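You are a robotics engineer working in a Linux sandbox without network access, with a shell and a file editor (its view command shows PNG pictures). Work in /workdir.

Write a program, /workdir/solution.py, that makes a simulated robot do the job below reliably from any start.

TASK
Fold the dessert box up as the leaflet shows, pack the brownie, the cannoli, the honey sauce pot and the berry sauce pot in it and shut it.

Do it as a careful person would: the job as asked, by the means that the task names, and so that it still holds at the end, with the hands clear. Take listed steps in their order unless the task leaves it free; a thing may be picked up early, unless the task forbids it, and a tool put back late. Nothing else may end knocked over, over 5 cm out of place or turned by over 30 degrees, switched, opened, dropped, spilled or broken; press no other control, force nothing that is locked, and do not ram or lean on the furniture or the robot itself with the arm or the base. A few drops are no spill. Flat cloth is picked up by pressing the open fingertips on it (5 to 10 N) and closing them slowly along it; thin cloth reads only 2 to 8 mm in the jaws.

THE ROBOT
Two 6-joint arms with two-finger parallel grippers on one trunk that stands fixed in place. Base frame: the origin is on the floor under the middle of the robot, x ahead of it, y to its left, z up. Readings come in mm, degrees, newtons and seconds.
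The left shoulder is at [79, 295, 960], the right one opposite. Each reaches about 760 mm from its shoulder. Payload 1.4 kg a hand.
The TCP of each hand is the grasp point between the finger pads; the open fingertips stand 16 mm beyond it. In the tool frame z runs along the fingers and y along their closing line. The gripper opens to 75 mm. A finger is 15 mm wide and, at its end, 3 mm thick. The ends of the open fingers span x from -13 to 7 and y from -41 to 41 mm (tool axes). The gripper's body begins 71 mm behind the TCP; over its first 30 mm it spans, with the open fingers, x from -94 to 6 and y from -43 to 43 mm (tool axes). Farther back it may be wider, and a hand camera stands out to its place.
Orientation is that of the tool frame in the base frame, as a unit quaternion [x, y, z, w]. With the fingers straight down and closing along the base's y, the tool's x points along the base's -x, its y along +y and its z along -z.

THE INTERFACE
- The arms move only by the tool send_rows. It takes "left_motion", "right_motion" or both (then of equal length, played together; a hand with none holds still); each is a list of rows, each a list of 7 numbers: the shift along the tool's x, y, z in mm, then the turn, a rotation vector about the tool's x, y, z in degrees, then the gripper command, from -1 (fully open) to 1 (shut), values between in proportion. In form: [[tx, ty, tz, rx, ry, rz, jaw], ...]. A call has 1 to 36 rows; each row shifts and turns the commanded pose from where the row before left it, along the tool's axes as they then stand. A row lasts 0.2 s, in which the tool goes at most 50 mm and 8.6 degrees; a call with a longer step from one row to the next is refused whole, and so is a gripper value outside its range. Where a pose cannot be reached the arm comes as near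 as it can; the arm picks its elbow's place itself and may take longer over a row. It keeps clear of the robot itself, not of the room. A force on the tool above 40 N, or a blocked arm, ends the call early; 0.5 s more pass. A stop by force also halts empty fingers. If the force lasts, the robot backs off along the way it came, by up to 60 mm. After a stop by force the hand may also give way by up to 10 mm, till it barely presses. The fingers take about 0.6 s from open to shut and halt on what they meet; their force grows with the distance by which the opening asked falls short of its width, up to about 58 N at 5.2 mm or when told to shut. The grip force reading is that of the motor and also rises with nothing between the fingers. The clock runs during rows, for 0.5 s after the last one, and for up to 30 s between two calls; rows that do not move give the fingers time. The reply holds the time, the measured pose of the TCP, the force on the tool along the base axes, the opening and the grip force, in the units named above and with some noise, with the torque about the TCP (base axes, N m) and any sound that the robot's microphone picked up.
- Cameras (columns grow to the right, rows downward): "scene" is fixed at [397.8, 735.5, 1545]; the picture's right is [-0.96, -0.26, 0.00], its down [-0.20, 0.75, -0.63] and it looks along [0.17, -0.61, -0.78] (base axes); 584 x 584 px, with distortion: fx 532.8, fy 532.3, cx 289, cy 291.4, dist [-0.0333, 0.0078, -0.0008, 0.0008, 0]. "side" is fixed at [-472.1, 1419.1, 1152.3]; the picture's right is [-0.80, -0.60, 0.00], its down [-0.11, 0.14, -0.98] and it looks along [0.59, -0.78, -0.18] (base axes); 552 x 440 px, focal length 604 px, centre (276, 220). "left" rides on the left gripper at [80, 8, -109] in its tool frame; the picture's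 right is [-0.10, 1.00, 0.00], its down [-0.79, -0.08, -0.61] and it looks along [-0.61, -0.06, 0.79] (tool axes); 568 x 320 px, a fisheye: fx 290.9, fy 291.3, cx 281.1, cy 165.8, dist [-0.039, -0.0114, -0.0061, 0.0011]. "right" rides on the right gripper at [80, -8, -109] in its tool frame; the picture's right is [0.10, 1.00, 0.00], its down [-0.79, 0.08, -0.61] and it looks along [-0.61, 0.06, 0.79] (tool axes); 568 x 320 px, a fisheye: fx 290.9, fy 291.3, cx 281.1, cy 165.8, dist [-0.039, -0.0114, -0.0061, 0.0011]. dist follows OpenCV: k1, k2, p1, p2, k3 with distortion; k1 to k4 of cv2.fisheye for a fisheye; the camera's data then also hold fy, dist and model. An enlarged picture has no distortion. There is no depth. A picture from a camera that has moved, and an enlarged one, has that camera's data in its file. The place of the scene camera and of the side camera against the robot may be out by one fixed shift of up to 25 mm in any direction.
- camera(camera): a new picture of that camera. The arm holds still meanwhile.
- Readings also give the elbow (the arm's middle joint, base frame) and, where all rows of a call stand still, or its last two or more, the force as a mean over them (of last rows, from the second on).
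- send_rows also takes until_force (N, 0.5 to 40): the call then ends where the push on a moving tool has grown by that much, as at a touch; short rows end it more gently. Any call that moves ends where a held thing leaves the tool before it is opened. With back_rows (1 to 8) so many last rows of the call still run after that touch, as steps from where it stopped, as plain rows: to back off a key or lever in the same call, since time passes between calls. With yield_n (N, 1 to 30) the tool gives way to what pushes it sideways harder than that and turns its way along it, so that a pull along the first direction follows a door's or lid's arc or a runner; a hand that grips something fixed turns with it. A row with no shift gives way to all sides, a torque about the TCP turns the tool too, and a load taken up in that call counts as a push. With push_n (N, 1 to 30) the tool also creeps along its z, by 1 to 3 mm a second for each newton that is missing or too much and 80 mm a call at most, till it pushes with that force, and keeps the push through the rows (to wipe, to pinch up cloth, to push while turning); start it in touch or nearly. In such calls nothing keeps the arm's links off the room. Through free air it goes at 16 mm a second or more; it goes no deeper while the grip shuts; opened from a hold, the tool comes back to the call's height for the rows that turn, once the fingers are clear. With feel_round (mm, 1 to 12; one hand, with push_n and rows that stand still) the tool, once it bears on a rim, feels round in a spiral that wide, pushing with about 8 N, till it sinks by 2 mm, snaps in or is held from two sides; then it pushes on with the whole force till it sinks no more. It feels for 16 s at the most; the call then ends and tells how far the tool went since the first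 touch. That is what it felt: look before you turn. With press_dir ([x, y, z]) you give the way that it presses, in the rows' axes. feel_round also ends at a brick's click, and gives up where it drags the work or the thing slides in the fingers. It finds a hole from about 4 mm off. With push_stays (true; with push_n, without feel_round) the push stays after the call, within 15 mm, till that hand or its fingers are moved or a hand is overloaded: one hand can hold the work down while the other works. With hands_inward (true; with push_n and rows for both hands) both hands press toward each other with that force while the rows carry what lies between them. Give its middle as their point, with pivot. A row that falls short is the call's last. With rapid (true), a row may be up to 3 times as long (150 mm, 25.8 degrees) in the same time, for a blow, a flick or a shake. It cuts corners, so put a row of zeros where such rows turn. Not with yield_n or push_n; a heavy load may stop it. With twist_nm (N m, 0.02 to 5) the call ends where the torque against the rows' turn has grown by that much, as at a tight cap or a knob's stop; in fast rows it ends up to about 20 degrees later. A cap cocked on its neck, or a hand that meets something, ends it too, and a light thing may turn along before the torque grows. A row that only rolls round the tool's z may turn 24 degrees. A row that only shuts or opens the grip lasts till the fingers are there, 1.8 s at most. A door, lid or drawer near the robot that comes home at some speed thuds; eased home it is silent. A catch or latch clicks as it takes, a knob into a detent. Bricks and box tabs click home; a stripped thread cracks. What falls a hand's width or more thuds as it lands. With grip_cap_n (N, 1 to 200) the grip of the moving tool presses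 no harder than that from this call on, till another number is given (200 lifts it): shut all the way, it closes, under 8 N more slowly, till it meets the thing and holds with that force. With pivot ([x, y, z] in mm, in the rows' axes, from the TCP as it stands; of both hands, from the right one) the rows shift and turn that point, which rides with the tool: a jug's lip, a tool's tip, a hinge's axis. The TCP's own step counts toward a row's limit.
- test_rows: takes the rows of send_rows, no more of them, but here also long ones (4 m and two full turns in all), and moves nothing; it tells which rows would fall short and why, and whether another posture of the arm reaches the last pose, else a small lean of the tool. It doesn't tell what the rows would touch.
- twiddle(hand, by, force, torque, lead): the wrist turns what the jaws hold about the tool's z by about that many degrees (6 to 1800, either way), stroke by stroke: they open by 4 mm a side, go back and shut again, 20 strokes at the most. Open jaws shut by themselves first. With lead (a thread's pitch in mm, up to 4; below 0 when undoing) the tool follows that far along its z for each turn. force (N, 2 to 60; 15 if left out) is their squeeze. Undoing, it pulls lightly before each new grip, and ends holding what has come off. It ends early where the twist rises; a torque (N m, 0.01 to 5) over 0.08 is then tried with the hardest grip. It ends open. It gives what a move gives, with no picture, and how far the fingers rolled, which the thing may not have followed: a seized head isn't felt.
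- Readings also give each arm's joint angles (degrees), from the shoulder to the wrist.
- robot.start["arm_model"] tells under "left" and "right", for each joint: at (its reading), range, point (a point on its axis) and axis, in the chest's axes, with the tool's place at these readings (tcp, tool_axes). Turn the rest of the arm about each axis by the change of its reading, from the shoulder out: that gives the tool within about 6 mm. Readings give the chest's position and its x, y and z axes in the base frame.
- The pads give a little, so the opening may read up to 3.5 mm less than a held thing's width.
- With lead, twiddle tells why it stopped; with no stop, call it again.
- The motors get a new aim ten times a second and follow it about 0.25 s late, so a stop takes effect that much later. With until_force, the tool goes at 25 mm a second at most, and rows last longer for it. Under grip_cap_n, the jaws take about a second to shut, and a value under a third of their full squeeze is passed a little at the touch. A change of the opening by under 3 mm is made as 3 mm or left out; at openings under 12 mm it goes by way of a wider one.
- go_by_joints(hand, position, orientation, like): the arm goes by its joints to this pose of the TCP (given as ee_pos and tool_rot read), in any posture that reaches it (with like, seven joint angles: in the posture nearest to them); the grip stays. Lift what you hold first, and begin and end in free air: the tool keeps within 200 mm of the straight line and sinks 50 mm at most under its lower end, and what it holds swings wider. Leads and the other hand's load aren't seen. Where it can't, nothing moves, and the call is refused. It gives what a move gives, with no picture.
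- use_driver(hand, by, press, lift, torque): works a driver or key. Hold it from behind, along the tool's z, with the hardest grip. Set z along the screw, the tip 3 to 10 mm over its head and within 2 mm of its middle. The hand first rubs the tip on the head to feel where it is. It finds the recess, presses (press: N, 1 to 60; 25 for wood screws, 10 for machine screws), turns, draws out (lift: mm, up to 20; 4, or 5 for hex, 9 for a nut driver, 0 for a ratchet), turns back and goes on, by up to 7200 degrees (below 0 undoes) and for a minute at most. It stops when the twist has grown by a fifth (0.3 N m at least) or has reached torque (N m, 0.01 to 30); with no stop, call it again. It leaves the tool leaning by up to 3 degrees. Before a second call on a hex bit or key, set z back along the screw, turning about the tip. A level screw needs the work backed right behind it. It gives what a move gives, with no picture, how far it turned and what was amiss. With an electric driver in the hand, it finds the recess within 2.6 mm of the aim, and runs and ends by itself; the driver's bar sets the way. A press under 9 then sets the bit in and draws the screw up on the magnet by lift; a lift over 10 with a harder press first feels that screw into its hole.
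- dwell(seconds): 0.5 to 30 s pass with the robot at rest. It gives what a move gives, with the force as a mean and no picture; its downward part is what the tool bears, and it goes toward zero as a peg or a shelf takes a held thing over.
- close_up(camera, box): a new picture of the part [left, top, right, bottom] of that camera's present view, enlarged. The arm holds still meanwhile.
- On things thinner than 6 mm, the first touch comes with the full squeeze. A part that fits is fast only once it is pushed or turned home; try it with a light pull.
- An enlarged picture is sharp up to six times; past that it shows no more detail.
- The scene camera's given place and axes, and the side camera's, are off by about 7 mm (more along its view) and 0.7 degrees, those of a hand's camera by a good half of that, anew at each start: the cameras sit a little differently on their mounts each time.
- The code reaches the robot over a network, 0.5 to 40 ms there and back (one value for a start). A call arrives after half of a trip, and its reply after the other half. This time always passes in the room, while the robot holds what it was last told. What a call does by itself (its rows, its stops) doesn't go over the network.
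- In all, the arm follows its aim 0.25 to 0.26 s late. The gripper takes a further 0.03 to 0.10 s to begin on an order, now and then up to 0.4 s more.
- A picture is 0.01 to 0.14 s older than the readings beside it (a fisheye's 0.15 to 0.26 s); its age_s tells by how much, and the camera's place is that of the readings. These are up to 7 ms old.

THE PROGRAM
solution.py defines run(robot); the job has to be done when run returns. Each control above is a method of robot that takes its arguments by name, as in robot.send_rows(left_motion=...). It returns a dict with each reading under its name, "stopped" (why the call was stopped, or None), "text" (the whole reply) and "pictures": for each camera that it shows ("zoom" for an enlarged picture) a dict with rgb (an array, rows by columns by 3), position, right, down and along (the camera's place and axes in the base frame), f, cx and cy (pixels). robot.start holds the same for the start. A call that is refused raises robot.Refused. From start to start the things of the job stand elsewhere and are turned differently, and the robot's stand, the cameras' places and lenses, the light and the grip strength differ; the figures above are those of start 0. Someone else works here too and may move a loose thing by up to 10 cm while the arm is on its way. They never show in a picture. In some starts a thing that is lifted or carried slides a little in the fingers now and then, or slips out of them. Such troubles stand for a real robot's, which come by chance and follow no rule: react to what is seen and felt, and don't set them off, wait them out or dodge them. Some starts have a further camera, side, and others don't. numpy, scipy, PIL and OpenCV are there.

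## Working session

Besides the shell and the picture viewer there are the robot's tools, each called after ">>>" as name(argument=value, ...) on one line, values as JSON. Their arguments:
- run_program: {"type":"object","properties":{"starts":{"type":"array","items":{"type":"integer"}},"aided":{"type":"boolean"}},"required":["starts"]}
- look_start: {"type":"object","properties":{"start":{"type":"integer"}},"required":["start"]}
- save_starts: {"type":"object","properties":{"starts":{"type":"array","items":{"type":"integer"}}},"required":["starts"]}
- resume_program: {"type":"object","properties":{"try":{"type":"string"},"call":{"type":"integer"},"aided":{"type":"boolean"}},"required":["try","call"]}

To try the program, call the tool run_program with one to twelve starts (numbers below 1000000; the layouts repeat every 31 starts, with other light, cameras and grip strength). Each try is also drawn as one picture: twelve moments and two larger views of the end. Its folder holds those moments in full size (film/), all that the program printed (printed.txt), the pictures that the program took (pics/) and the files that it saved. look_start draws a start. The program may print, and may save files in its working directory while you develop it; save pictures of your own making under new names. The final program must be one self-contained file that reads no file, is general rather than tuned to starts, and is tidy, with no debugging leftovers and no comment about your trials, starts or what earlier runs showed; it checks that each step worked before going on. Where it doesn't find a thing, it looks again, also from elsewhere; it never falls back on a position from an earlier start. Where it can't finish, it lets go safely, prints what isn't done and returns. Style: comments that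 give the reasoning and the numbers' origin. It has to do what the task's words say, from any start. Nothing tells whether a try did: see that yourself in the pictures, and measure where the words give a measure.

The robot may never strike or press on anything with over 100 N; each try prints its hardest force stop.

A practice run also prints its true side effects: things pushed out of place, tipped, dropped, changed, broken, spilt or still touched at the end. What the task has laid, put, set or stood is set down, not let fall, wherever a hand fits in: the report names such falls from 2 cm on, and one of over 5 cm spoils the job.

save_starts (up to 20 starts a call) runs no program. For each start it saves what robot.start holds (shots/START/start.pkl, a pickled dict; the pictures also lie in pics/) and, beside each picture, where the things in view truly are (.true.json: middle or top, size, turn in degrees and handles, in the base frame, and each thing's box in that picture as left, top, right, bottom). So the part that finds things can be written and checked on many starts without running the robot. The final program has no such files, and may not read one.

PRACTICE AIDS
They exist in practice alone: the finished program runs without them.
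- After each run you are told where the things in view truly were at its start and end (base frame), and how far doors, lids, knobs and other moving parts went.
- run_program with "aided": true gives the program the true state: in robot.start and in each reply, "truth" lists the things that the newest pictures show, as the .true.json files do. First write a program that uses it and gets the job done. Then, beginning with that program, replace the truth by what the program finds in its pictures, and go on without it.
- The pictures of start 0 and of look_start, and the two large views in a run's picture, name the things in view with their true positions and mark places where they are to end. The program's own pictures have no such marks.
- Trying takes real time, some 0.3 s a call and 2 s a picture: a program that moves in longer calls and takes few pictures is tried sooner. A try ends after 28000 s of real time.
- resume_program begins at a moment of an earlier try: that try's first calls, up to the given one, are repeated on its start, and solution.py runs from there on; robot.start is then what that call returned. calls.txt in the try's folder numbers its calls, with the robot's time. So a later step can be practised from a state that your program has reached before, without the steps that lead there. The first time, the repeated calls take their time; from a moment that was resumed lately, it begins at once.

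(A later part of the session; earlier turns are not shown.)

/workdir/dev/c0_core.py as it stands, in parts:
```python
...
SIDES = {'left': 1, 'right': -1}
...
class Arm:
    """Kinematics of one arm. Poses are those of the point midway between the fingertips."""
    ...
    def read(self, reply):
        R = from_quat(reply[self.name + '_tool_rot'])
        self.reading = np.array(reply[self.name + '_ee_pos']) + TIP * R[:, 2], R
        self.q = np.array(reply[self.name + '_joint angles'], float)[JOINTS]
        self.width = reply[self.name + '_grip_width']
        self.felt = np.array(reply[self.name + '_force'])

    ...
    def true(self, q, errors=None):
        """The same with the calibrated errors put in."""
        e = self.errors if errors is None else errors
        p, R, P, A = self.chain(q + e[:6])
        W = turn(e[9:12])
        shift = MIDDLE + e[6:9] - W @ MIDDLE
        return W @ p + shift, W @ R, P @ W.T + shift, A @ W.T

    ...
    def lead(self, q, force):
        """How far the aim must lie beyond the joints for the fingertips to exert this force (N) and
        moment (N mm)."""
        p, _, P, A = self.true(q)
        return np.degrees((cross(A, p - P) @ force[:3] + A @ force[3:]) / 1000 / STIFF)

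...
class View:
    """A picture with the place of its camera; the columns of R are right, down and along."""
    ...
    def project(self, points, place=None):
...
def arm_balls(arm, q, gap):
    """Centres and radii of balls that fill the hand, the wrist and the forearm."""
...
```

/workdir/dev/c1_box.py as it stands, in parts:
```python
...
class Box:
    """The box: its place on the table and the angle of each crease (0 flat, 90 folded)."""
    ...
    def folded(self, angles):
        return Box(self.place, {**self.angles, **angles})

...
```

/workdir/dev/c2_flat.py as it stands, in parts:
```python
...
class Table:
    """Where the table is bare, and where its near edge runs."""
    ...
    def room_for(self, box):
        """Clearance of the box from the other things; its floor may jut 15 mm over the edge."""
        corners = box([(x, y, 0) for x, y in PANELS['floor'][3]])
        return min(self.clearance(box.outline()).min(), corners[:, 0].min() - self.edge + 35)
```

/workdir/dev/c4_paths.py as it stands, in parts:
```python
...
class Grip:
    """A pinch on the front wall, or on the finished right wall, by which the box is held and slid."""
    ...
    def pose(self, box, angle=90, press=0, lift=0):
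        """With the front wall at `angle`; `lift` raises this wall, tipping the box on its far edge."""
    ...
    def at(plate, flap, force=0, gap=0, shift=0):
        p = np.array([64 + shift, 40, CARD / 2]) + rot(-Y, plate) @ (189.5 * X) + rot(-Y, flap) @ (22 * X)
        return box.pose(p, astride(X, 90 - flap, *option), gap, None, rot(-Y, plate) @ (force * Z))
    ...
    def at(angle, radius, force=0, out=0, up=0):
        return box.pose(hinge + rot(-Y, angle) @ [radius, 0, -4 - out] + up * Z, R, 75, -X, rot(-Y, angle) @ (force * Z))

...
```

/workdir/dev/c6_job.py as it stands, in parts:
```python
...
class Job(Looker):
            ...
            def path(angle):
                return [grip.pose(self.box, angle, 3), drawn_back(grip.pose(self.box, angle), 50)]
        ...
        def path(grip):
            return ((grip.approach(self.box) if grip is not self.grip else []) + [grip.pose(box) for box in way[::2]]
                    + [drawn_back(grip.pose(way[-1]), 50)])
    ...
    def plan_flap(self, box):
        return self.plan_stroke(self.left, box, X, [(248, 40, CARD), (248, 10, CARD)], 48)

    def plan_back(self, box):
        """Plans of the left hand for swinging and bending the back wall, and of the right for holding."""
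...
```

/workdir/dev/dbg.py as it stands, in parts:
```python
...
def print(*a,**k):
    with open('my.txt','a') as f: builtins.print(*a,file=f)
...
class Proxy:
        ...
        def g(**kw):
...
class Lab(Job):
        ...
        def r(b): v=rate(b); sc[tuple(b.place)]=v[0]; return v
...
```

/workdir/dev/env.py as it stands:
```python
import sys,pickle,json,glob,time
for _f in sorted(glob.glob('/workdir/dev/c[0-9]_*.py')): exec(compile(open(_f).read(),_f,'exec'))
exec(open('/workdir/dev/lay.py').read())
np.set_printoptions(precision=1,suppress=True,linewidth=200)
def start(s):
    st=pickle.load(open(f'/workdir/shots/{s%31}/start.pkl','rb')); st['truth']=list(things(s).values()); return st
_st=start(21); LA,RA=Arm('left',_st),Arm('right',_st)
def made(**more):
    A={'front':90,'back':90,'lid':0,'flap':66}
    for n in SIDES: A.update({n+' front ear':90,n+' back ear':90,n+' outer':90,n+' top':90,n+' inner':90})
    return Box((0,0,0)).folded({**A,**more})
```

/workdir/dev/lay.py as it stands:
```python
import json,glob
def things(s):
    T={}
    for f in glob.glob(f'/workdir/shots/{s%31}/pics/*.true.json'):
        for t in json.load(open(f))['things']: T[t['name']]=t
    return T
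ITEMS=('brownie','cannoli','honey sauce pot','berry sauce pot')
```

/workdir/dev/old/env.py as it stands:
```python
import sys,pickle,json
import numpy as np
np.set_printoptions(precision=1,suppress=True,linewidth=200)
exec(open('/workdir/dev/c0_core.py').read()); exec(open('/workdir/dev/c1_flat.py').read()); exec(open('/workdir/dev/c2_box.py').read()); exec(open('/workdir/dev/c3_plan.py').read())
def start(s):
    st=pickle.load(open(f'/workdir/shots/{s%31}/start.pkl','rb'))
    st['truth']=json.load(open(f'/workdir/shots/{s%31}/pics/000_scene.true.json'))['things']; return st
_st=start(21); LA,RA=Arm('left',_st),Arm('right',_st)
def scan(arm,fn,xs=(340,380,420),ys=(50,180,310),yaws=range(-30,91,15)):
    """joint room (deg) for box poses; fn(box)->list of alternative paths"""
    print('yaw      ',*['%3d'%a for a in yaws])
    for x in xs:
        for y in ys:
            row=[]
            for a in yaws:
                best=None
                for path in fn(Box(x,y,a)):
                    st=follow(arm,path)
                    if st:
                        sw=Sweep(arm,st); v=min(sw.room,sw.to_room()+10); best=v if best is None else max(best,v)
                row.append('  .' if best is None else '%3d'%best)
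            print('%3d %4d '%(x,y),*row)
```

```bash
cd /workdir; for a in "24 84 92" "24 99 106" "24 112 129" "3 106 112" "28 84 90" "19 88 101"; do echo $a; python3 dev/lg.py 68 $a l -x | cut -c1-150; done
```

```text
24 84 92
84 162 travel:922 L(249,40,47) e(1,0,-1)/0 f(0,0,0) F(-7,8,0) w75 box(363,149,50)
85 163 curl:1489 L(249,41,16) e(1,1,-1)/0 f(0,0,0) F(1,0,3) w75 
86 164 curl:1489 L(249,40,7) e(2,0,0)/0 f(0,0,0) F(1,1,3) w75 
87 165 curl:1491 L(251,39,7) e(4,0,5)/1 f(0,0,-21) F(-1,0,26) w74 
88 167 curl:1495 L(252,40,7) e(4,2,4)/1 f(0,0,-21) F(-5,3,23) w70 box(364,152,50)
89 171 curl:1499 L(254,37,10) e(-12,0,-19)/3 f(0,0,-21) F(-2,-1,14) w0 box(366,156,50)
90 174 raise_flap:1550 L(254,37,10) e(-12,0,-19)/3 f(0,0,-21) F(-2,-1,14) w0 
91 177 raise_flap:1551 L(248,37,4) e(2,-1,1)/0 f(0,0,0) F(-5,5,3) w60 box(365,154,50)
92 179 raise_flap:1553 L(241,38,81) e(-2,0,-6)/1 f(0,0,0) F(0,0,-3) w70 box(364,152,50)
24 99 106
99 189 curl:1489 L(245,40,16) e(-3,-1,-2)/0 f(0,0,0) F(1,-1,2) w74 
100 190 curl:1489 L(250,38,6) e(-1,-2,0)/0 f(0,0,0) F(-8,6,2) w74 
101 191 curl:1491 L(254,35,8) e(6,-7,6)/2 f(0,0,-21) F(4,-6,22) w74 
102 194 curl:1495 L(254,35,7) e(2,-1,5)/1 f(0,0,-21) F(-2,3,25) w63 box(369,156,50)
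103 198 curl:1499 L(256,33,11) e(-5,-3,-10)/1 f(0,0,-21) F(-1,-1,18) w15 box(370,158,50) tk=6
104 201 raise_flap:1550 L(257,34,10) e(-9,-2,-16)/2 f(0,0,-21) F(-1,-2,14) w0 box(371,159,50)
105 204 raise_flap:1551 L(251,35,4) e(4,-2,2)/0 f(0,0,0) F(-6,6,2) w60 box(370,157,50)
106 206 raise_flap:1553 L(241,38,81) e(-1,1,-7)/1 f(0,0,0) F(0,0,-4) w70 box(369,157,50)
24 112 129
112 214 travel:922 L(246,40,47) e(-2,-1,-1)/0 f(0,0,0) F(-10,7,1) w75 
113 216 curl:1489 L(246,41,15) e(-2,0,-2)/0 f(0,0,0) F(-2,0,3) w75 
114 217 curl:1489 L(249,37,7) e(0,-3,0)/0 f(0,0,0) F(-7,5,1) w75 
115 218 curl:1491 L(253,35,8) e(4,-7,6)/1 f(0,0,-21) F(2,-4,21) w74 
116 220 curl:1495 L(252,37,7) e(3,-1,5)/1 f(0,0,-21) F(-2,3,24) w66 box(375,160,50)
117 224 curl:1499 L(261,36,10) e(0,-2,-4)/0 f(0,0,-21) F(0,-1,17) w34 box(373,158,50) tk=17
118 227 curl:1502 L(259,34,7) e(24,-4,7)/4 f(0,0,-21) F(-2,3,24) w74 box(373,159,50)
119 229 curl:1495 L(259,37,7) e(4,-1,5)/0 f(0,0,-21) F(-3,1,25) w57 box(374,159,50)
120 232 curl:1499 L(258,36,10) e(7,-2,6)/1 f(0,0,-21) F(3,-1,20) w53  tk=68
121 235 curl:1502 L(259,37,7) e(15,-2,6)/3 f(0,0,-21) F(-2,3,24) w75  tk=29
122 237 curl:1495 L(259,37,7) e(4,0,5)/0 f(0,0,-21) F(-2,0,24) w52 box(375,161,50)
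123 240 curl:1499 L(257,36,11) e(7,-1,5)/2 f(0,0,-21) F(2,-1,18) w42 box(375,162,50) tk=88
124 243 curl:1502 L(257,36,7) e(22,-1,7)/4 f(0,0,-21) F(-1,2,25) w74  tk=43
125 245 curl:1495 L(257,38,7) e(3,1,5)/0 f(0,0,-21) F(-4,1,24) w50 box(376,162,50)
126 248 curl:1499 L(256,36,9) e(0,0,-7)/2 f(0,0,-21) F(4,-1,19) w15 box(376,163,50) tk=117
127 252 raise_flap:1550 L(256,35,10) e(1,-2,-6)/2 f(0,0,-21) F(4,-1,18) w15 
128 254 raise_flap:1551 L(250,38,4) e(2,-1,1)/0 f(0,0,0) F(-7,6,3) w60 box(375,159,50) tk=67
129 256 raise_flap:1553 L(242,39,81) e(-2,1,-7)/1 f(0,0,0) F(-1,0,-3) w70 box(374,159,50)
3 106 112
106 190 curl:1489 L(249,39,8) e(-1,1,1)/0 f(0,0,0) F(-8,6,2) w75 
107 192 curl:1491 L(251,38,9) e(1,-1,8)/1 f(0,0,-21) F(-5,1,29) w74 
108 193 curl:1495 L(251,37,10) e(2,-2,8)/1 f(0,0,-21) F(0,-1,22) w70 box(375,129,51)
109 197 curl:1499 L(253,37,14) e(-13,-1,-10)/2 f(0,0,-21) F(-2,-2,14) w12 box(376,131,51)
110 200 raise_flap:1550 L(254,37,13) e(-15,0,-15)/3 f(0,0,-21) F(-2,-1,13) w0 box(376,133,51)
111 203 raise_flap:1551 L(249,37,5) e(3,0,3)/1 f(0,0,0) F(-6,4,2) w60 box(376,132,51)
112 205 raise_flap:1553 L(240,40,81) e(-3,3,-6)/1 f(0,0,0) F(0,-1,-3) w70 box(375,131,51)
28 84 90
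84 151 curl:1489 L(247,40,6) e(0,2,-1)/0 f(0,0,0) F(0,2,3) w75 
85 153 curl:1491 L(251,40,9) e(3,2,7)/1 f(0,0,-21) F(-10,5,27) w74 
86 154 curl:1495 L(251,41,9) e(3,1,7)/1 f(0,0,-21) F(2,-3,22) w70 box(420,204,55)
87 158 curl:1499 L(256,38,16) e(-8,-1,-8)/1 f(0,0,-21) F(-1,-1,11) w13 box(421,208,55)
88 161 raise_flap:1550 L(257,39,15) e(-11,1,-14)/2 f(0,0,-21) F(-2,-1,9) w0 box(421,209,55)
89 164 raise_flap:1551 L(250,42,5) e(4,3,3)/1 f(0,0,0) F(-7,5,3) w60 box(421,207,55)
90 166 raise_flap:1553 L(241,44,80) e(-2,5,-7)/1 f(0,0,0) F(-1,-1,-3) w70 box(420,205,55)
19 88 101
88 147 curl:1495 L(264,37,7) e(8,-4,5)/1 f(0,0,-21) F(-4,1,24) w58 
89 151 curl:1499 L(260,35,15) e(8,-6,11)/2 f(0,0,-21) F(2,0,16) w54  tk=57
90 153 curl:1502 L(262,39,7) e(17,-3,6)/3 f(0,0,-21) F(-6,3,23) w75  tk=19
91 155 curl:1495 L(263,43,7) e(8,-3,6)/1 f(0,0,-21) F(0,-1,25) w54 box(391,158,49)
92 159 curl:1499 L(259,39,16) e(9,-6,12)/2 f(0,0,-21) F(1,-1,16) w50  tk=71
93 162 curl:1502 L(260,41,7) e(19,-4,6)/3 f(0,0,-21) F(-3,3,23) w75  tk=33
94 164 curl:1495 L(260,42,6) e(9,-3,5)/1 f(0,0,-21) F(-6,4,24) w53 box(393,162,49)
95 167 curl:1499 L(256,39,19) e(8,-4,11)/2 f(0,0,-21) F(-1,1,18) w37 box(393,163,49) tk=91
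96 170 curl:1502 L(258,41,7) e(25,-2,7)/5 f(0,0,-21) F(-3,4,23) w75 box(391,160,49) tk=44
97 172 curl:1495 L(259,43,6) e(8,0,5)/1 f(0,0,-21) F(-7,5,24) w53 box(392,163,49)
98 175 curl:1499 L(256,39,14) e(1,-4,-4)/1 f(0,0,-21) F(4,-2,12) w12 box(393,164,49) tk=122
99 179 raise_flap:1550 L(256,39,15) e(1,-4,-4)/1 f(0,0,-21) F(3,-1,13) w11 
100 182 raise_flap:1551 L(252,43,7) e(7,-1,5)/1 f(0,0,0) F(-6,4,2) w60 box(392,161,49) tk=70
101 183 raise_flap:1553 L(240,47,79) e(-1,3,-8)/0 f(0,0,0) F(0,0,-2) w70 box(391,160,49)
```

```bash
cd /workdir; for a in "14 136 158" "14 174 190" "19 118 133"; do echo $a; python3 dev/lg.py 68 $a lr -x | grep -v "regain\|mark" | cut -c1-190; done
```

```text
14 136 158
136 275 raise_back:1569 L(228,41,25) e(0,1,2)/0 f(0,0,0) F(1,0,2) w66 R(30,-193,15) e(10,-2,13)/2 f(5,-3,-17) F(-7,4,16) w0 
137 277 raise_back:1570 L(253,35,27) e(3,-4,3)/1 f(0,0,0) F(8,-7,0) w2 R(27,-193,14) e(10,-2,11)/2 f(5,-3,-17) F(-8,4,15) w0 box(442,125,60) tk=89
138 280 raise_back:1573 L(30,36,202) e(1,-3,1)/0 f(-2,0,0) F(6,5,-1) w2 R(28,-194,15) e(11,-2,12)/3 f(5,-3,-17) F(-6,4,15) w0 box(441,122,61) B=88 lid=10 tk=52
139 284 raise_back:1574 L(29,36,203) e(0,-3,2)/0 f(-2,0,0) F(5,3,0) w2 R(28,-194,14) e(11,-3,12)/3 f(5,-3,-17) F(-7,4,16) w0 
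140 286 raise_back:1575 L(178,36,168) e(2,1,-2)/1 f(0,0,0) F(-3,8,-1) w2 R(30,-194,14) e(12,-3,12)/3 f(5,-3,-17) F(-5,3,14) w0 box(439,118,62) t1 B=49 lid=2 tk=67
141 288 let_go:374 L(119,49,220) e(1,0,-4)/0 f(0,0,0) F(2,0,-3) w60 R(30,-194,14) e(12,-3,12)/3 f(5,-3,-17) F(-5,3,15) w0 box(439,118,62) B=42
142 291 travel:922 L(33,161,233) e(-1,-1,1)/0 f(0,0,0) F(0,-6,2) w75 R(30,-194,14) e(12,-3,12)/3 f(5,-3,-17) F(-6,4,15) w0  F=46
147 293 travel:922 L(240,40,197) e(-1,0,-1)/0 f(0,0,0) F(-7,8,-4) w75 R(30,-194,15) e(12,-3,12)/3 f(5,-3,-17) F(-5,3,15) w0 
148 298 raise_back:1581 L(47,45,97) e(-5,4,-2)/1 f(-2,0,-1) F(3,1,4) w75 R(30,-193,15) e(13,-4,12)/3 f(5,-3,-17) F(-6,4,14) w0 box(438,108,65) B=100 lid=6
149 299 raise_back:1582 L(54,44,53) e(-9,4,-2)/2 f(-3,0,-1) F(2,0,4) w75 R(28,-194,15) e(13,-5,12)/3 f(5,-4,-17) F(-5,3,13) w0 box(437,103,67) B=105 lid=1
150 300 raise_back:1582 L(56,46,41) e(-2,6,-5)/1 f(-3,0,-3) F(3,0,5) w75 R(28,-194,15) e(12,-7,12)/3 f(5,-4,-17) F(-4,2,13) w0 box(436,96,69)
151 301 raise_back:1582 L(58,48,31) e(-1,8,-7)/1 f(-3,0,-4) F(3,-1,4) w75 R(28,-195,14) e(12,-7,11)/3 f(5,-4,-17) F(-4,1,13) w0 box(434,89,71) B=107
152 302 raise_back:1582 L(61,49,19) e(4,9,-7)/2 f(-2,0,-5) F(2,0,6) w75 R(26,-195,14) e(11,-8,11)/3 f(5,-4,-17) F(-4,2,12) w0 box(434,85,73) lid=3
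153 303 raise_back:1582 L(62,50,18) e(5,9,-8)/2 f(-3,0,-3) F(3,0,5) w75 R(26,-194,14) e(11,-8,11)/3 f(5,-4,-17) F(-4,2,13) w0 box(434,84,73) B=108
154 316 raise_back:1583 L(61,50,17) e(3,10,-9)/2 f(-3,0,-3) F(2,0,5) w75 R(28,-195,15) e(12,-8,12)/4 f(5,-4,-17) F(-5,2,14) w0 box(434,83,73)
155 319 raise_back:1584 L(143,23,128) e(0,-1,-3)/0 f(0,0,0) F(-1,-1,-3) w75 R(28,-195,15) e(12,-8,13)/4 f(5,-4,-17) F(-4,2,13) w0  B=71 tk=69
156 321 let_go:374 L(145,24,128) e(-1,1,-3)/0 f(0,0,0) F(-1,0,-4) w75 R(-18,-154,32) e(-1,4,-9)/0 f(0,0,0) F(7,-5,-2) w0 box(432,82,73)
157 325 travel:922 L(97,156,231) e(0,0,-1)/0 f(0,0,0) F(1,0,-4) w75 R(-19,-154,32) e(-3,3,-10)/1 f(0,0,0) F(7,-6,-3) w0  B=58
14 174 190
176 377 travel:922 L(34,166,231) e(0,-1,-1)/0 f(0,0,0) F(-1,0,-3) w75 R(23,-216,48) e(3,-1,0)/0 f(0,0,0) F(3,-2,1) w0 box(434,104,61)
177 378 raise_back:1563 L(34,166,231) e(0,-1,-1)/0 f(0,0,0) F(-1,-2,-3) w75 R(18,-211,16) e(-2,4,-1)/1 f(0,0,0) F(0,-2,3) w0 
178 379 raise_back:1565 L(34,166,231) e(0,-1,0)/0 f(0,0,0) F(-2,-1,-2) w75 R(26,-215,13) e(4,2,10)/0 f(4,-2,-17) F(-4,2,17) w0 box(435,104,61)
179 381 travel:922 L(213,36,223) e(2,-5,-2)/0 f(0,0,0) F(-5,6,-3) w75 R(25,-216,13) e(4,1,10)/0 f(4,-2,-17) F(-3,1,17) w0 
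180 385 raise_back:1581 L(38,44,96) e(-5,4,-4)/1 f(-2,0,-1) F(2,1,3) w75 R(24,-216,12) e(4,1,9)/0 f(4,-3,-17) F(-4,1,16) w0 box(434,102,62) B=106 lid=4
181 387 raise_back:1582 L(31,44,58) e(-17,3,2)/4 f(-3,0,-1) F(0,0,8) w75 R(24,-216,12) e(4,1,9)/0 f(4,-3,-17) F(-3,2,17) w0  B=124 lid=1
182 388 raise_back:1582 L(19,44,49) e(-16,4,1)/4 f(-2,0,-5) F(0,1,10) w75 R(24,-216,12) e(4,1,9)/0 f(4,-3,-17) F(-3,1,16) w0  rbe=-2 B=137 lbe=-2
183 389 raise_back:1582 L(14,44,46) e(-12,3,6)/3 f(0,-1,-8) F(2,2,18) w75 R(24,-216,12) e(4,1,9)/0 f(4,-3,-17) F(-4,1,16) w0  rbe=-8 B=141 lbe=-8
184 390 raise_back:1582 L(11,44,41) e(-8,3,13)/3 f(2,-2,-14) F(1,5,29) w75 R(24,-216,12) e(5,1,10)/1 f(4,-3,-17) F(-3,1,17) w0  rbe=-17 B=145 lbe=-17
185 391 raise_back:1582 L(9,45,38) e(-10,5,9)/4 f(3,-4,-17) F(0,5,29) w75 R(24,-216,12) e(5,1,10)/1 f(4,-3,-17) F(-2,2,16) w0  rbe=-23 B=148 lbe=-23
186 404 raise_back:1583 L(4,45,26) e(-14,4,-3)/4 f(3,-4,-17) F(-1,3,22) w75 R(24,-216,12) e(5,1,10)/1 f(4,-3,-17) F(-4,2,17) w0  rbe=-79 B=162 lbe=-79 lid=-1
187 407 raise_back:1584 L(105,40,126) e(0,0,-5)/0 f(0,0,0) F(-2,0,-3) w75 R(24,-216,12) e(4,2,9)/0 f(4,-3,-17) F(-4,0,18) w0  rbe=-45 B=102 lbe=-45
188 410 let_go:374 L(105,39,127) e(-1,1,-5)/0 f(0,0,0) F(0,-1,-3) w75 R(-16,-194,39) e(-3,4,-10)/1 f(0,0,0) F(10,-5,-3) w0 box(433,102,62)
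189 412 travel:922 L(40,159,232) e(1,-2,1)/0 f(0,0,0) F(2,-6,2) w75 R(-17,-195,38) e(-4,3,-11)/1 f(0,0,0) F(9,-6,-2) w0  F=54
19 118 133
122 220 travel:922 L(236,40,203) e(1,0,-1)/0 f(0,0,0) F(-9,5,-4) w75 R(-19,-184,5) e(1,1,2)/1 f(3,1,-18) F(-8,-1,22) w0 
123 224 raise_back:1581 L(39,45,98) e(-7,7,-2)/2 f(-2,0,-1) F(1,1,5) w75 R(-17,-184,4) e(1,2,1)/1 f(3,1,-18) F(-8,0,23) w0 box(385,156,52) B=106 lid=5 tk=68
124 225 raise_back:1582 L(33,47,56) e(-17,8,-1)/4 f(-3,0,-1) F(0,0,7) w75 R(-17,-184,5) e(2,1,2)/1 f(3,1,-18) F(-8,-1,21) w0  B=125 lid=1
125 226 raise_back:1582 L(22,47,47) e(-15,8,-1)/4 f(-2,-1,-5) F(2,2,10) w75 R(-17,-185,5) e(1,1,2)/1 f(3,1,-18) F(-7,-1,23) w0  B=137 rbe=-2 lbe=-2
126 228 raise_back:1582 L(17,47,42) e(-11,8,2)/4 f(-1,-1,-8) F(4,3,19) w75 R(-17,-185,5) e(1,1,2)/1 f(3,1,-18) F(-7,-1,21) w0  B=142 rbe=-9 lbe=-9
127 228 raise_back:1582 L(13,47,38) e(-7,8,9)/3 f(1,-3,-14) F(4,5,31) w75 R(-17,-185,5) e(1,1,2)/1 f(3,1,-18) F(-6,-1,21) w0  B=146 rbe=-18 lbe=-18
128 229 raise_back:1582 L(12,48,35) e(-9,9,7)/4 f(2,-4,-17) F(2,7,31) w75 R(-17,-185,5) e(1,1,2)/1 f(3,1,-18) F(-6,-1,22) w0  B=148 rbe=-24 lbe=-24
129 243 raise_back:1583 L(6,49,23) e(-15,10,-6)/4 f(2,-4,-17) F(0,5,21) w75 R(-18,-184,4) e(1,1,1)/1 f(3,1,-18) F(-7,-1,22) w0  B=162 rbe=-79 lbe=-79 lid=-1
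130 245 raise_back:1584 L(108,37,129) e(0,-1,-3)/0 f(0,0,0) F(-1,-1,-3) w75 R(-17,-185,4) e(1,1,2)/1 f(3,1,-18) F(-7,-1,22) w0  B=101 rbe=-44 lbe=-44
131 248 let_go:374 L(107,37,129) e(0,0,-3)/0 f(0,0,0) F(-1,0,-3) w75 R(-48,-190,49) e(-2,6,-7)/1 f(0,0,0) F(10,-4,-2) w0 box(385,157,52)
132 251 travel:922 L(-2,158,233) e(0,1,1)/0 f(0,0,0) F(3,-3,2) w75 R(-48,-190,50) e(-2,6,-6)/1 f(0,0,0) F(9,-6,-2) w0  F=54
```

```bash
cd /workdir; cat dev/env.py; cat dev/fake.py | head -60; cat dev/c2_flat.py | sed -n '/^class Table/,$p'; ls dev/ck | awk -F_ '{print $1"_"$2}' | uniq -c | tr '\n' ' '
```

```text
import sys,pickle,json,glob,time
for _f in sorted(glob.glob('/workdir/dev/c[0-9]_*.py')): exec(compile(open(_f).read(),_f,'exec'))
exec(open('/workdir/dev/lay.py').read())
np.set_printoptions(precision=1,suppress=True,linewidth=200)
def start(s):
    st=pickle.load(open(f'/workdir/shots/{s%31}/start.pkl','rb')); st['truth']=list(things(s).values()); return st
_st=start(21); LA,RA=Arm('left',_st),Arm('right',_st)
def made(**more):
    A={'front':90,'back':90,'lid':0,'flap':66}
    for n in SIDES: A.update({n+' front ear':90,n+' back ear':90,n+' outer':90,n+' top':90,n+' inner':90})
    return Box((0,0,0)).folded({**A,**more})
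"""Ideal kinematic stand-in: fake.py [v] starts... ; catches reach and planning errors."""
exec(open('/workdir/dev/env.py').read())
from scipy.spatial.transform import Rotation as Rot
import traceback,os
V='v' in sys.argv
STIFF_REAL=STIFF
class R:
    class Refused(Exception): pass
    def __init__(s,st): s.start=st; s.a={h:Arm(h,st) for h in SIDES}; s.r=dict(st); s.r['text']='time_s'; s.r['stopped']=None; s.n=0
    def send_rows(s,**k):
        s.r=dict(s.r); s.n+=1; s.r['text']=''; fr=sys._getframe(); names=[]
        while fr: names.append(fr.f_code.co_name); fr=fr.f_back
        where=[n for n in names if n not in('send_rows','send','move','swing','push')][:2]
        for h,a in s.a.items():
            rows=k.get(h+'_motion')
            if not rows: continue
            p=np.array(s.r[h+'_ee_pos']); Q=from_quat(s.r[h+'_tool_rot']); n=len(rows); assert n<=36
            for w in rows:
                assert np.linalg.norm(w[:3])<=50 and np.linalg.norm(w[3:6])<=8.6
                p=p+Q@w[:3]; Q=Q@turn(w[3:6]); q=a.solve(p+16*Q[:,2],Q,a.q)
                if q is None: print('  FAKE unreachable',h,where)
                else: a.q=q
                if where[0]=='travel':
                    sw=Sweep(a,[(a.q,20,NO_FORCE)]); J=s.job; d=(sw.to_box(J.box),sw.to_room(J.table),sw.to_arm(resting(J.other(getattr(J,h))))+10)
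                    if min(d)<0 and s.warn!=s.n: s.warn=s.n; print('  FAKE travel',h,where,np.round(d))
            s.r[h+'_ee_pos']=list(p); s.r[h+'_tool_rot']=list(Rot.from_matrix(Q).as_quat()); s.r[h+'_joint angles']=list(np.insert(a.q,2,0)); w=(1-rows[-1][6])*37.5
            if w<1:
                if where[0]=='take': w=2.2 if sys._getframe(3).f_locals['grip'].wall=='front' else 9
                elif where[0]=='curl': w=[55,55,3,3,3][min(4,sys._getframe(3).f_locals.get('count',0))]
                elif 'pack' in names and 'arrange' not in names and h=='right': w=WARES[[f for f in traceback.walk_stack(None) if f[0].f_code.co_name=='pack'][0][0].f_locals['name']].width
                elif s.job.grip and s.job.grip.arm.name==h or 'raise_back' in names or 'raise_front' in names: w=2.2
            s.r[h+'_grip_width']=w
            if 'roll_side' in names and k.get('grip_cap_n')==10: s.r['text']='click click'
        s.r['time_s']+=0.2*n+0.5; return s.r
    warn=0
    def go_by_joints(s,**k): return s.r
    def dwell(s,seconds): s.r['time_s']+=seconds; return s.r
Arm.missing=lambda s:np.zeros(3)
Arm.pose=lambda s:s.true(s.goal)[:2]
EDGE=[340,190,240,190,240,240,240,290,190,190,190,290,290,290,340,190,290,340,240,240,290,240,340,240,190,240,290,240,290,290,240]
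def fake_table(s,box):
    st=start(s); T=things(s); vs=[View(st['pictures'][c]) for c in ('scene','left','right')]; vs=[v for v in vs if fit_camera(v,box)]
    blue=np.any([sort_colours(from_above(v),v.parting)[0] for v in vs],0)
    c,h,br=[np.array(T[k]['centre'][:2]) for k in('cannoli','honey sauce pot','brownie')]; yaw=T['cannoli']['yaw']; u=np.array([-sin(yaw),cos(yaw)]); u*=np.sign(u@(h-c)); mid=c+u*112
    x,y=GRID[...,0],GRID[...,1]; d=GRID[...,:2]-mid; board=(np.abs(d@u)<154)&(np.abs(d@[u[1],-u[0]])<74); e=EDGE[s%31]
    blue=(blue|((x<e+390)&(y>mid[1]-100)&(y<box.p[1]+330))|((x<e+330)&(y>-300))|((x<e+490)&(y>mid[1]+150)&(y<box.p[1]+200)))&~board&(x>=e)
    return Table(blue,box)
class FJ(Job):
    def look_round(s):
        t=things(s.no)['dessert box']; s.box=Box((*t['centre'][:2],t['yaw']+90)); s.move({a:[parked(a)] for a in s.arms},240); s.table=fake_table(s.no,s.box)
    def sense(s,creases=()):
        if s.box.angles['back']>92 and 'lid' not in creases: s.expect({'back':88})
    def find(s,name,hand=None):
        t=things(s.no)[name]; return np.array([*t['centre'][:2],752.]),t['yaw']
    def site(s,liked,rate):
        t=time.time(); sc={}
        def r(b):
            v=rate(b); sc[tuple(b.place)]=v[0]
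            if V: print('   ',b.place,round(max(v[0],-99)),round(s.table.room_for(b)),'%.1fs'%(time.time()-t))
            return v
class Table:
    """Where the table is bare, and where its near edge runs."""

    def __init__(self, blue, box):
        blue = cv2.morphologyEx(blue.astype(np.uint8), cv2.MORPH_OPEN, np.ones((3, 3), np.uint8))
        near = np.abs(GRID[0, :, 1] - box.p[1]) < 450
        self.edge = np.percentile(GRID[blue[:, near & blue.any(0)].argmax(0), 0, 0], 25)
        free = blue | cv2.dilate(covered(box), np.ones((5, 5), np.uint8)) | (GRID[..., 0] < self.edge + 12)
        # Specks that are too small to be things are glare.
        taken = cv2.morphologyEx(1 - free.astype(np.uint8), cv2.MORPH_OPEN, np.ones((5, 5), np.uint8))
        self.field = CELL * (cv2.distanceTransform(1 - taken, cv2.DIST_L2, 5) - cv2.distanceTransform(taken, cv2.DIST_L2, 5))

    def clearance(self, points):
        """Distance of points from the other things. These count as high as the board (14) at their
        rim, and as the board with its load (38) from 15 mm farther in."""
        beside = map_coordinates(self.field, ((points - GRID[0, 0])[:, :2] / CELL).T, order=1, mode='nearest')
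        steps = [(beside + inset, points[:, 2] - TABLE - height) for inset, height in ((0, 14), (15, 38))]
        return np.min([np.where(up > 0, np.hypot(np.maximum(d, 0), up), d) for d, up in steps], 0)

    def room_for(self, box):
        """Clearance of the box from the other things; its floor may jut 15 mm over the edge."""
        corners = box([(x, y, 0) for x, y in PANELS['floor'][3]])
        return min(self.clearance(box.outline()).min(), corners[:, 0].min() - self.edge + 35)
      1 0_0       1 0_10       2 0_11       1 0_12       1 0_13       1 0_14       4 0_1       2 0_2       2 0_3       7 0_4       6 0_5       1 0_7       1 0_8       1 0_9       1 12_0       1 12_1       1 12_2       1 12_3      10 12_4       1 14_0       3 14_1       1 14_2       2 14_3      10 14_4       1 17_0       1 17_1       2 17_2       4 17_3       1 19_0       2 19_1       1 19_2       1 19_3      10 19_4       1 1_0       1 1_1       1 1_2       1 1_3       9 1_4      10 1_5       1 21_0       1 21_1       1 21_2       1 21_3       6 21_4      10 21_5       1 24_0       1 24_1       3 24_2       1 24_3      10 24_4       1 28_0       1 28_1       4 28_2       1 28_3       5 28_4      10 28_5       1 3_0       3 3_1       2 3_2       1 3_3      10 3_4       1 6_0       1 6_1       1 6_2       1 6_3       5 6_4      10 6_5       1 9_0       1 9_1       1 9_2       1 9_3       4 9_4      10 9_5 
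```

```bash
cd /workdir; sed -n '60,$p' dev/fake.py; cat > dev/ckj.py <<'E'
"""a Job from a checkpoint, without a robot"""
exec(open('/workdir/dev/env.py').read())
import os
def job(no,index,k=0):
    f=sorted(glob.glob('/workdir/dev/ck/%d_%d_*.pkl'%(no,index)),key=os.path.getmtime)[k]; ck=pickle.load(open(f,'rb'))
    class R: start=ck.pop('start'); Refused=KeyError
    s=Job(R)
    for a in s.arms: a.__dict__.update(ck.pop(a.name))
    s.box=Box(*ck.pop('box')); s.table=Table.__new__(Table); s.table.__dict__.update(ck.pop('table')); g=ck.pop('grip')
    if g: s.grip=Grip.__new__(Grip); s.grip.__dict__.update(g); s.grip.arm=getattr(s,g['arm'])
    s.__dict__.update(ck); return s
E
cat > /tmp/a.py <<'E'
exec(open('/workdir/dev/ckj.py').read())
J=job(17,1); b=J.box.folded({'front':60}); print(J.table.edge)
for yaw in (35,50,62,75,88):
  for x in (385,400,415,430,450):
    row=''
    for y in (60,100,140,180,220):
        B=b.at((x,y,yaw)); room=J.table.room_for(B)
        if room<-2: row+='   %4d        |'%room; continue
        w,h=J.plan_back(B.folded({'flap':66})); f=J.plan_flap(B)
        row+='%3d %3d %3d %3d|'%(min(room,99),max(f.score,-99),max(w.score,-99),max(h.score,-99))
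    print(yaw,x,row,flush=True)
E
export OMP_NUM_THREADS=1 OPENBLAS_NUM_THREADS=1; time python3 /tmp/a.py
```

```text
            return v
        out=Job.site(s,liked,r); v=sc[tuple(out[0])]; room=s.table.room_for(s.box.at(out[0]))
        if V or v<2 or room<10 or np.abs(out[0]-s.box.place).max()>1: s.log.append('%s(%d,%d,%d):%.0f/%.0f n%d'%(s.stepname,*out[0],v,room,len(sc)))
        return out
    def best(s,plan):
        if plan.score<0: s.log.append('[%s %.0f]'%(sys._getframe(1).f_code.co_name,plan.score))
        return Job.best(s,plan)
    def take(s,g): s.log.append(g.arm.name[0].upper()); Job.take(s,g)
    def carry(s,w):
        m=min(map(s.table.room_for,w))
        if m<2: s.log.append('{route %.0f}'%m)
        Job.carry(s,w)
def go(no):
    r=R(start(no)); r.job=j=FJ(r); j.no=no; j.log=[]; t=time.time()
    for name,step in j.steps():
        j.stepname=''.join(w[0] for w in name.split() if w!='the')
        if V: print(name,flush=True)
        try: step()
        except Failed as e: j.log.append('FAILED %s: %s'%(name,e)); break
    j.finish(); import resource; print(no,'%ds %dcpu %dMB'%(r.r['time_s'],time.time()-t,resource.getrusage(0).ru_maxrss/1024),*j.log,flush=True)
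if __name__=='__main__':
    for a in sys.argv[1:]:
        if a!='v': go(int(a))
328.0
35 385     -74        |    -47        |    -19        |    -19        |    -19        |
35 400     -74        |    -47        |     -7        |     -4        |     -4        |
35 415     -74        |    -47        |     -7        | 10 -99 -99 -99| 10 -99 -99 -99|
35 430     -74        |    -47        |     -7        | 25 -99 -99 -99| 25 -99 -99 -99|
35 450     -74        |    -47        |     -7        | 36 -99 -99 -99| 45 -99 -99 -99|
50 385     -56        |    -28        |    -28        |    -28        |    -28        |
50 400     -56        |    -16        |    -13        |    -13        |    -13        |
50 415     -56        |    -16        |  1  14  -3   7|  1  14 -99 -99|  1   6 -99 -99|
50 430     -56        |    -16        | 16  14 -99 -99| 16   7 -99 -99| 16 -12 -99 -99|
50 450     -56        |    -16        | 27 -16 -99 -99| 36 -99 -99 -99| 36 -14 -99 -99|
62 385     -28        |    -28        |    -28        |    -28        |    -28        |
62 400     -22        |    -13        |    -13        |    -13        |    -13        |
62 415     -22        |  1  20  17   1|  1  20  17  -7|  1  18  17  -7|  1  18  12 -10|
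62 430     -22        | 16  19  17  -3| 16  18  17  -8| 16  18  16  -8| 16  18   3 -10|
62 450     -25        | 17  18  17 -11| 36  18  15  -9| 36  14   4  -8| 36  14 -99 -99|
75 385     -24        |    -24        |    -24        |    -24        |    -24        |
75 400      -9        |     -9        |     -9        |     -9        |     -9        |
75 415   5  20 -99 -99|  5  20   2 -12|  5  20  18 -16|  5  20  18 -13|  5  20  17 -21|
75 430  20  20 -99 -99| 20  20   4 -11| 20  20  18 -17| 20  20  18 -14| 20  20  17 -26|
75 450  22  20 -99 -99| 40  20   7 -18| 40  20  18 -19| 40  20  17 -23| 40  20  17 -33|
88 385     -13        |    -13        |    -13        |    -13        |    -13        |
88 400   1  20 -99 -99|  1  20 -99 -99|  1  20 -99 -99|  1  20  -3 -19|  1  20  16 -28|
88 415  16  20 -99 -99| 16  20 -99 -99| 16  20 -99 -99| 16  20  -2 -20| 16  20  18 -99|
88 430  31  20 -99 -99| 31  20 -99 -99| 31  20 -99 -99| 31  20  -1 -20| 31  20  18 -99|
88 450  51  20 -99 -99| 51  20 -99 -99| 51  20 -99 -99| 51  20   0 -99| 51  20  18 -99|
real	1m1.438s
user	1m0.419s
sys	0m0.070s
```

```bash
cd /workdir; grep -h "out of reach" runs/068_start17/my.txt | head -2; grep -n -i -A3 "other arm" runs/068_start17/calls.txt | head; cat > /tmp/a.py <<'E'
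exec(open('/workdir/dev/ckj.py').read())
J=job(17,2,-1); L=pickle.load(open('/workdir/runs/068_start17/log.pkl','rb'))
for e in L:
    if e['n'] in (142,143,144,156,157,169,177):
        B={}
        for a in J.arms:
            a.read(e['r']); g,f,gap,_=e['arms'][a.name]; B[a.name]=[arm_balls(a,q,a.width) for q in (a.q,g+a.lead(g,f))]; print('  ',a.name,a.q,a.pose()[0],f[:3])
        for i in (0,1):
          for k in (0,1):
            (a,r),(b,s)=B['left'][i],B['right'][k]; D=cdist(a,b)-r[:,None]-s; u,v=np.unravel_index(D.argmin(),D.shape); print(e['n'],i,k,D.min().round(),u,v,len(r),a[u],b[v])
E
python3 /tmp/a.py
```

```text
  !! 143 raise_back left hand out of reach, approached as far as the arm can: row 15 (row 15: the arm would meet the other arm; sh
trying again: out of reach
   left [ -5.7  44.5  90.6  25.8  76.6 -30. ] [518.8 331.9 764.5] [0. 0. 0.]
   right [27.1 71.4 49.6 20.9 89.1 -0.3] [621.3  -0.9 739.9] [  4.3   2.5 -17.3]
142 0 0 237.0 16 33 50 [540.6 284.4 879.5] [609.1  26.8 862.5]
142 0 1 272.0 16 33 50 [540.6 284.4 879.5] [570.2   9.9 757.3]
142 1 0 235.0 16 33 50 [536.7 281.7 878.2] [609.1  26.8 862.5]
142 1 1 269.0 16 33 50 [536.7 281.7 878.2] [570.2   9.9 757.3]
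   left [ 47.5  25.   97.1  47.  145.8   5.5] [412.7 141.2 942.7] [-0.8 -1.4 -0.1]
   right [27.1 71.5 49.5 20.6 89.2 -0.3] [622.6  -0.6 740.1] [  4.3   2.5 -17.3]
143 0 0 67.0 43 47 50 [ 342.7   -8.6 1053.3] [ 400.6 -115.7 1003.3]
143 0 1 85.0 43 49 50 [ 342.7   -8.6 1053.3] [ 301.1 -164.9 1009.1]
143 1 0 55.0 43 48 50 [ 331.4  -26.  1043.9] [ 347.  -143.  1022.3]
143 1 1 63.0 43 49 50 [ 331.4  -26.  1043.9] [ 301.1 -164.9 1009.1]
   left [ 47.5  25.   97.1  47.1 145.8   5.8] [412.5 141.3 942.5] [0. 0. 0.]
   right [27.1 71.6 49.4 20.6 89.2 -0.3] [622.8  -0.5 739.7] [0. 0. 0.]
144 0 0 67.0 43 47 50 [ 342.6   -8.5 1053.2] [ 400.8 -115.7 1002.9]
144 0 1 59.0 43 46 50 [ 342.6   -8.5 1053.2] [ 416.8 -107.9 1043.7]
144 1 0 67.0 43 47 50 [ 342.7   -8.6 1053.3] [ 400.8 -115.7 1002.9]
144 1 1 59.0 43 46 50 [ 342.7   -8.6 1053.3] [ 416.8 -107.9 1043.7]
   left [ 47.4  26.4  95.8  48.5 144.8   7.2] [412.1 139.2 936.3] [-0.7 -1.4 -0.1]
   right [27.3 74.4 43.3 24.4 89.2 -0.2] [627.1   4.3 740.2] [  4.3   2.5 -17.3]
156 0 0 63.0 43 47 50 [ 345.8  -10.8 1048.8] [ 405.5 -111.8  997.6]
156 0 1 84.0 43 48 50 [ 345.8  -10.8 1048.8] [ 353.6 -138.4  973.1]
156 1 0 51.0 43 48 50 [ 335.   -29.1 1042.9] [ 351.2 -139.8 1013.1]
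156 1 1 63.0 43 49 50 [ 335.   -29.1 1042.9] [ 302.9 -164.4 1000.1]
   left [ 47.4  26.4  95.8  48.6 144.8   7.4] [411.8 139.3 936.2] [0. 0. 0.]
   right [27.3 74.4 43.3 24.4 89.2 -0.2] [627.1   4.3 740.2] [0. 0. 0.]
157 0 0 63.0 43 47 50 [ 345.7  -10.7 1048.7] [ 405.5 -111.8  997.6]
157 0 1 57.0 43 46 50 [ 345.7  -10.7 1048.7] [ 421.2 -106.1 1042.5]
157 1 0 63.0 43 47 50 [ 345.8  -10.8 1048.8] [ 405.5 -111.8  997.6]
157 1 1 57.0 43 46 50 [ 345.8  -10.8 1048.8] [ 421.2 -106.1 1042.5]
   left [ 47.5  27.8  93.7  50.9 144.8   9.3] [412.3 136.7 935.6] [-0.7 -1.4 -0.1]
   right [27.4 75.9 40.4 25.2 89.3 -0.3] [631.8   7.6 740.9] [  4.3   2.5 -17.3]
169 0 0 59.0 43 47 50 [ 348.5  -14.8 1047.5] [ 407.6 -110.   994. ]
169 0 1 82.0 43 49 50 [ 348.5  -14.8 1047.5] [ 304.2 -163.8  991.5]
169 1 0 47.0 43 48 50 [ 338.6  -32.1 1042. ] [ 353.  -138.3 1007.9]
169 1 1 62.0 43 49 50 [ 338.6  -32.1 1042. ] [ 304.2 -163.8  991.5]
   left [ 47.6  28.   93.4  51.8 145.6  10.2] [411.7 138.  937.5] [0. 0. 0.]
   right [26.8 75.5 40.2 26.  88.7 -0.3] [633.4   3.  745. ] [  4.3   2.4 -17.3]
177 0 0 61.0 43 47 50 [ 347.9  -15.3 1046.9] [ 409.3 -113.7  997.1]
177 0 1 82.0 43 49 50 [ 347.9  -15.3 1046.9] [ 304.6 -164.3  990.7]
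177 1 0 62.0 43 47 50 [ 348.5  -14.8 1047.5] [ 409.3 -113.7  997.1]
177 1 1 83.0 43 49 50 [ 348.5  -14.8 1047.5] [ 304.6 -164.3  990.7]
```

```bash
cd /workdir; cat > /tmp/a.py <<'E'
exec(open('/workdir/dev/ds.py').read())
ims=[]
for s in (0,):
    st=start(s); 
    for cam in ('side','scene'):
        v=View(st['pictures'][cam]); k=2; im=cv2.resize(v.rgb,None,fx=k,fy=k,interpolation=cv2.INTER_CUBIC)
        for n in SIDES:
            a=Arm(n,st); c,r=arm_balls(a,a.q,75); P=a.true(a.q)[2]
            for cc,rr in zip(c,r):
                if rr>25: cv2.circle(im,tuple(np.int32(v.project(cc)*k)),int(rr*v.f[0]/np.linalg.norm(cc-v.p)*k),(255,0,0),1)
            for p in P: cv2.circle(im,tuple(np.int32(v.project(p)*k)),3,(0,255,0),-1)
            if cam=='side': print(n,P.round(),a.true(a.q)[3].round(2))
        ims.append(im)
a=ims[0][0:560,300:1104]; b=ims[1][300:1168,100:1168]; b=cv2.resize(b,None,fx=0.7,fy=0.7); H=max(len(a),len(b)); cv2.imwrite('/tmp/m.png',np.hstack([np.pad(x,((0,H-len(x)),(0,0),(0,0))) for x in (a,b)])[:,:,::-1])
E
python3 /tmp/a.py
```

```text
left [[  60.  300.  919.]
 [  79.  295.  960.]
 [ 160.  277. 1211.]
 [ 405.  219. 1193.]
 [ 445.  210. 1120.]
 [ 407.  219. 1084.]] [[ 0.   0.  -1. ]
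 [ 0.2  1.   0. ]
 [ 0.2  1.  -0. ]
 [ 0.2  1.  -0. ]
 [ 1.  -0.2  0. ]
 [-0.  -0.   1. ]]
right [[  60. -300.  919.]
 [  77. -290.  960.]
 [ 132. -258. 1216.]
 [ 349. -130. 1235.]
 [ 383. -110. 1162.]
 [ 350. -130. 1126.]] [[ 0.   0.   1. ]
 [-0.5  0.9  0. ]
 [-0.5  0.9  0. ]
 [-0.5  0.9 -0. ]
 [-0.9 -0.5 -0. ]
 [ 0.  -0.  -1. ]]
```

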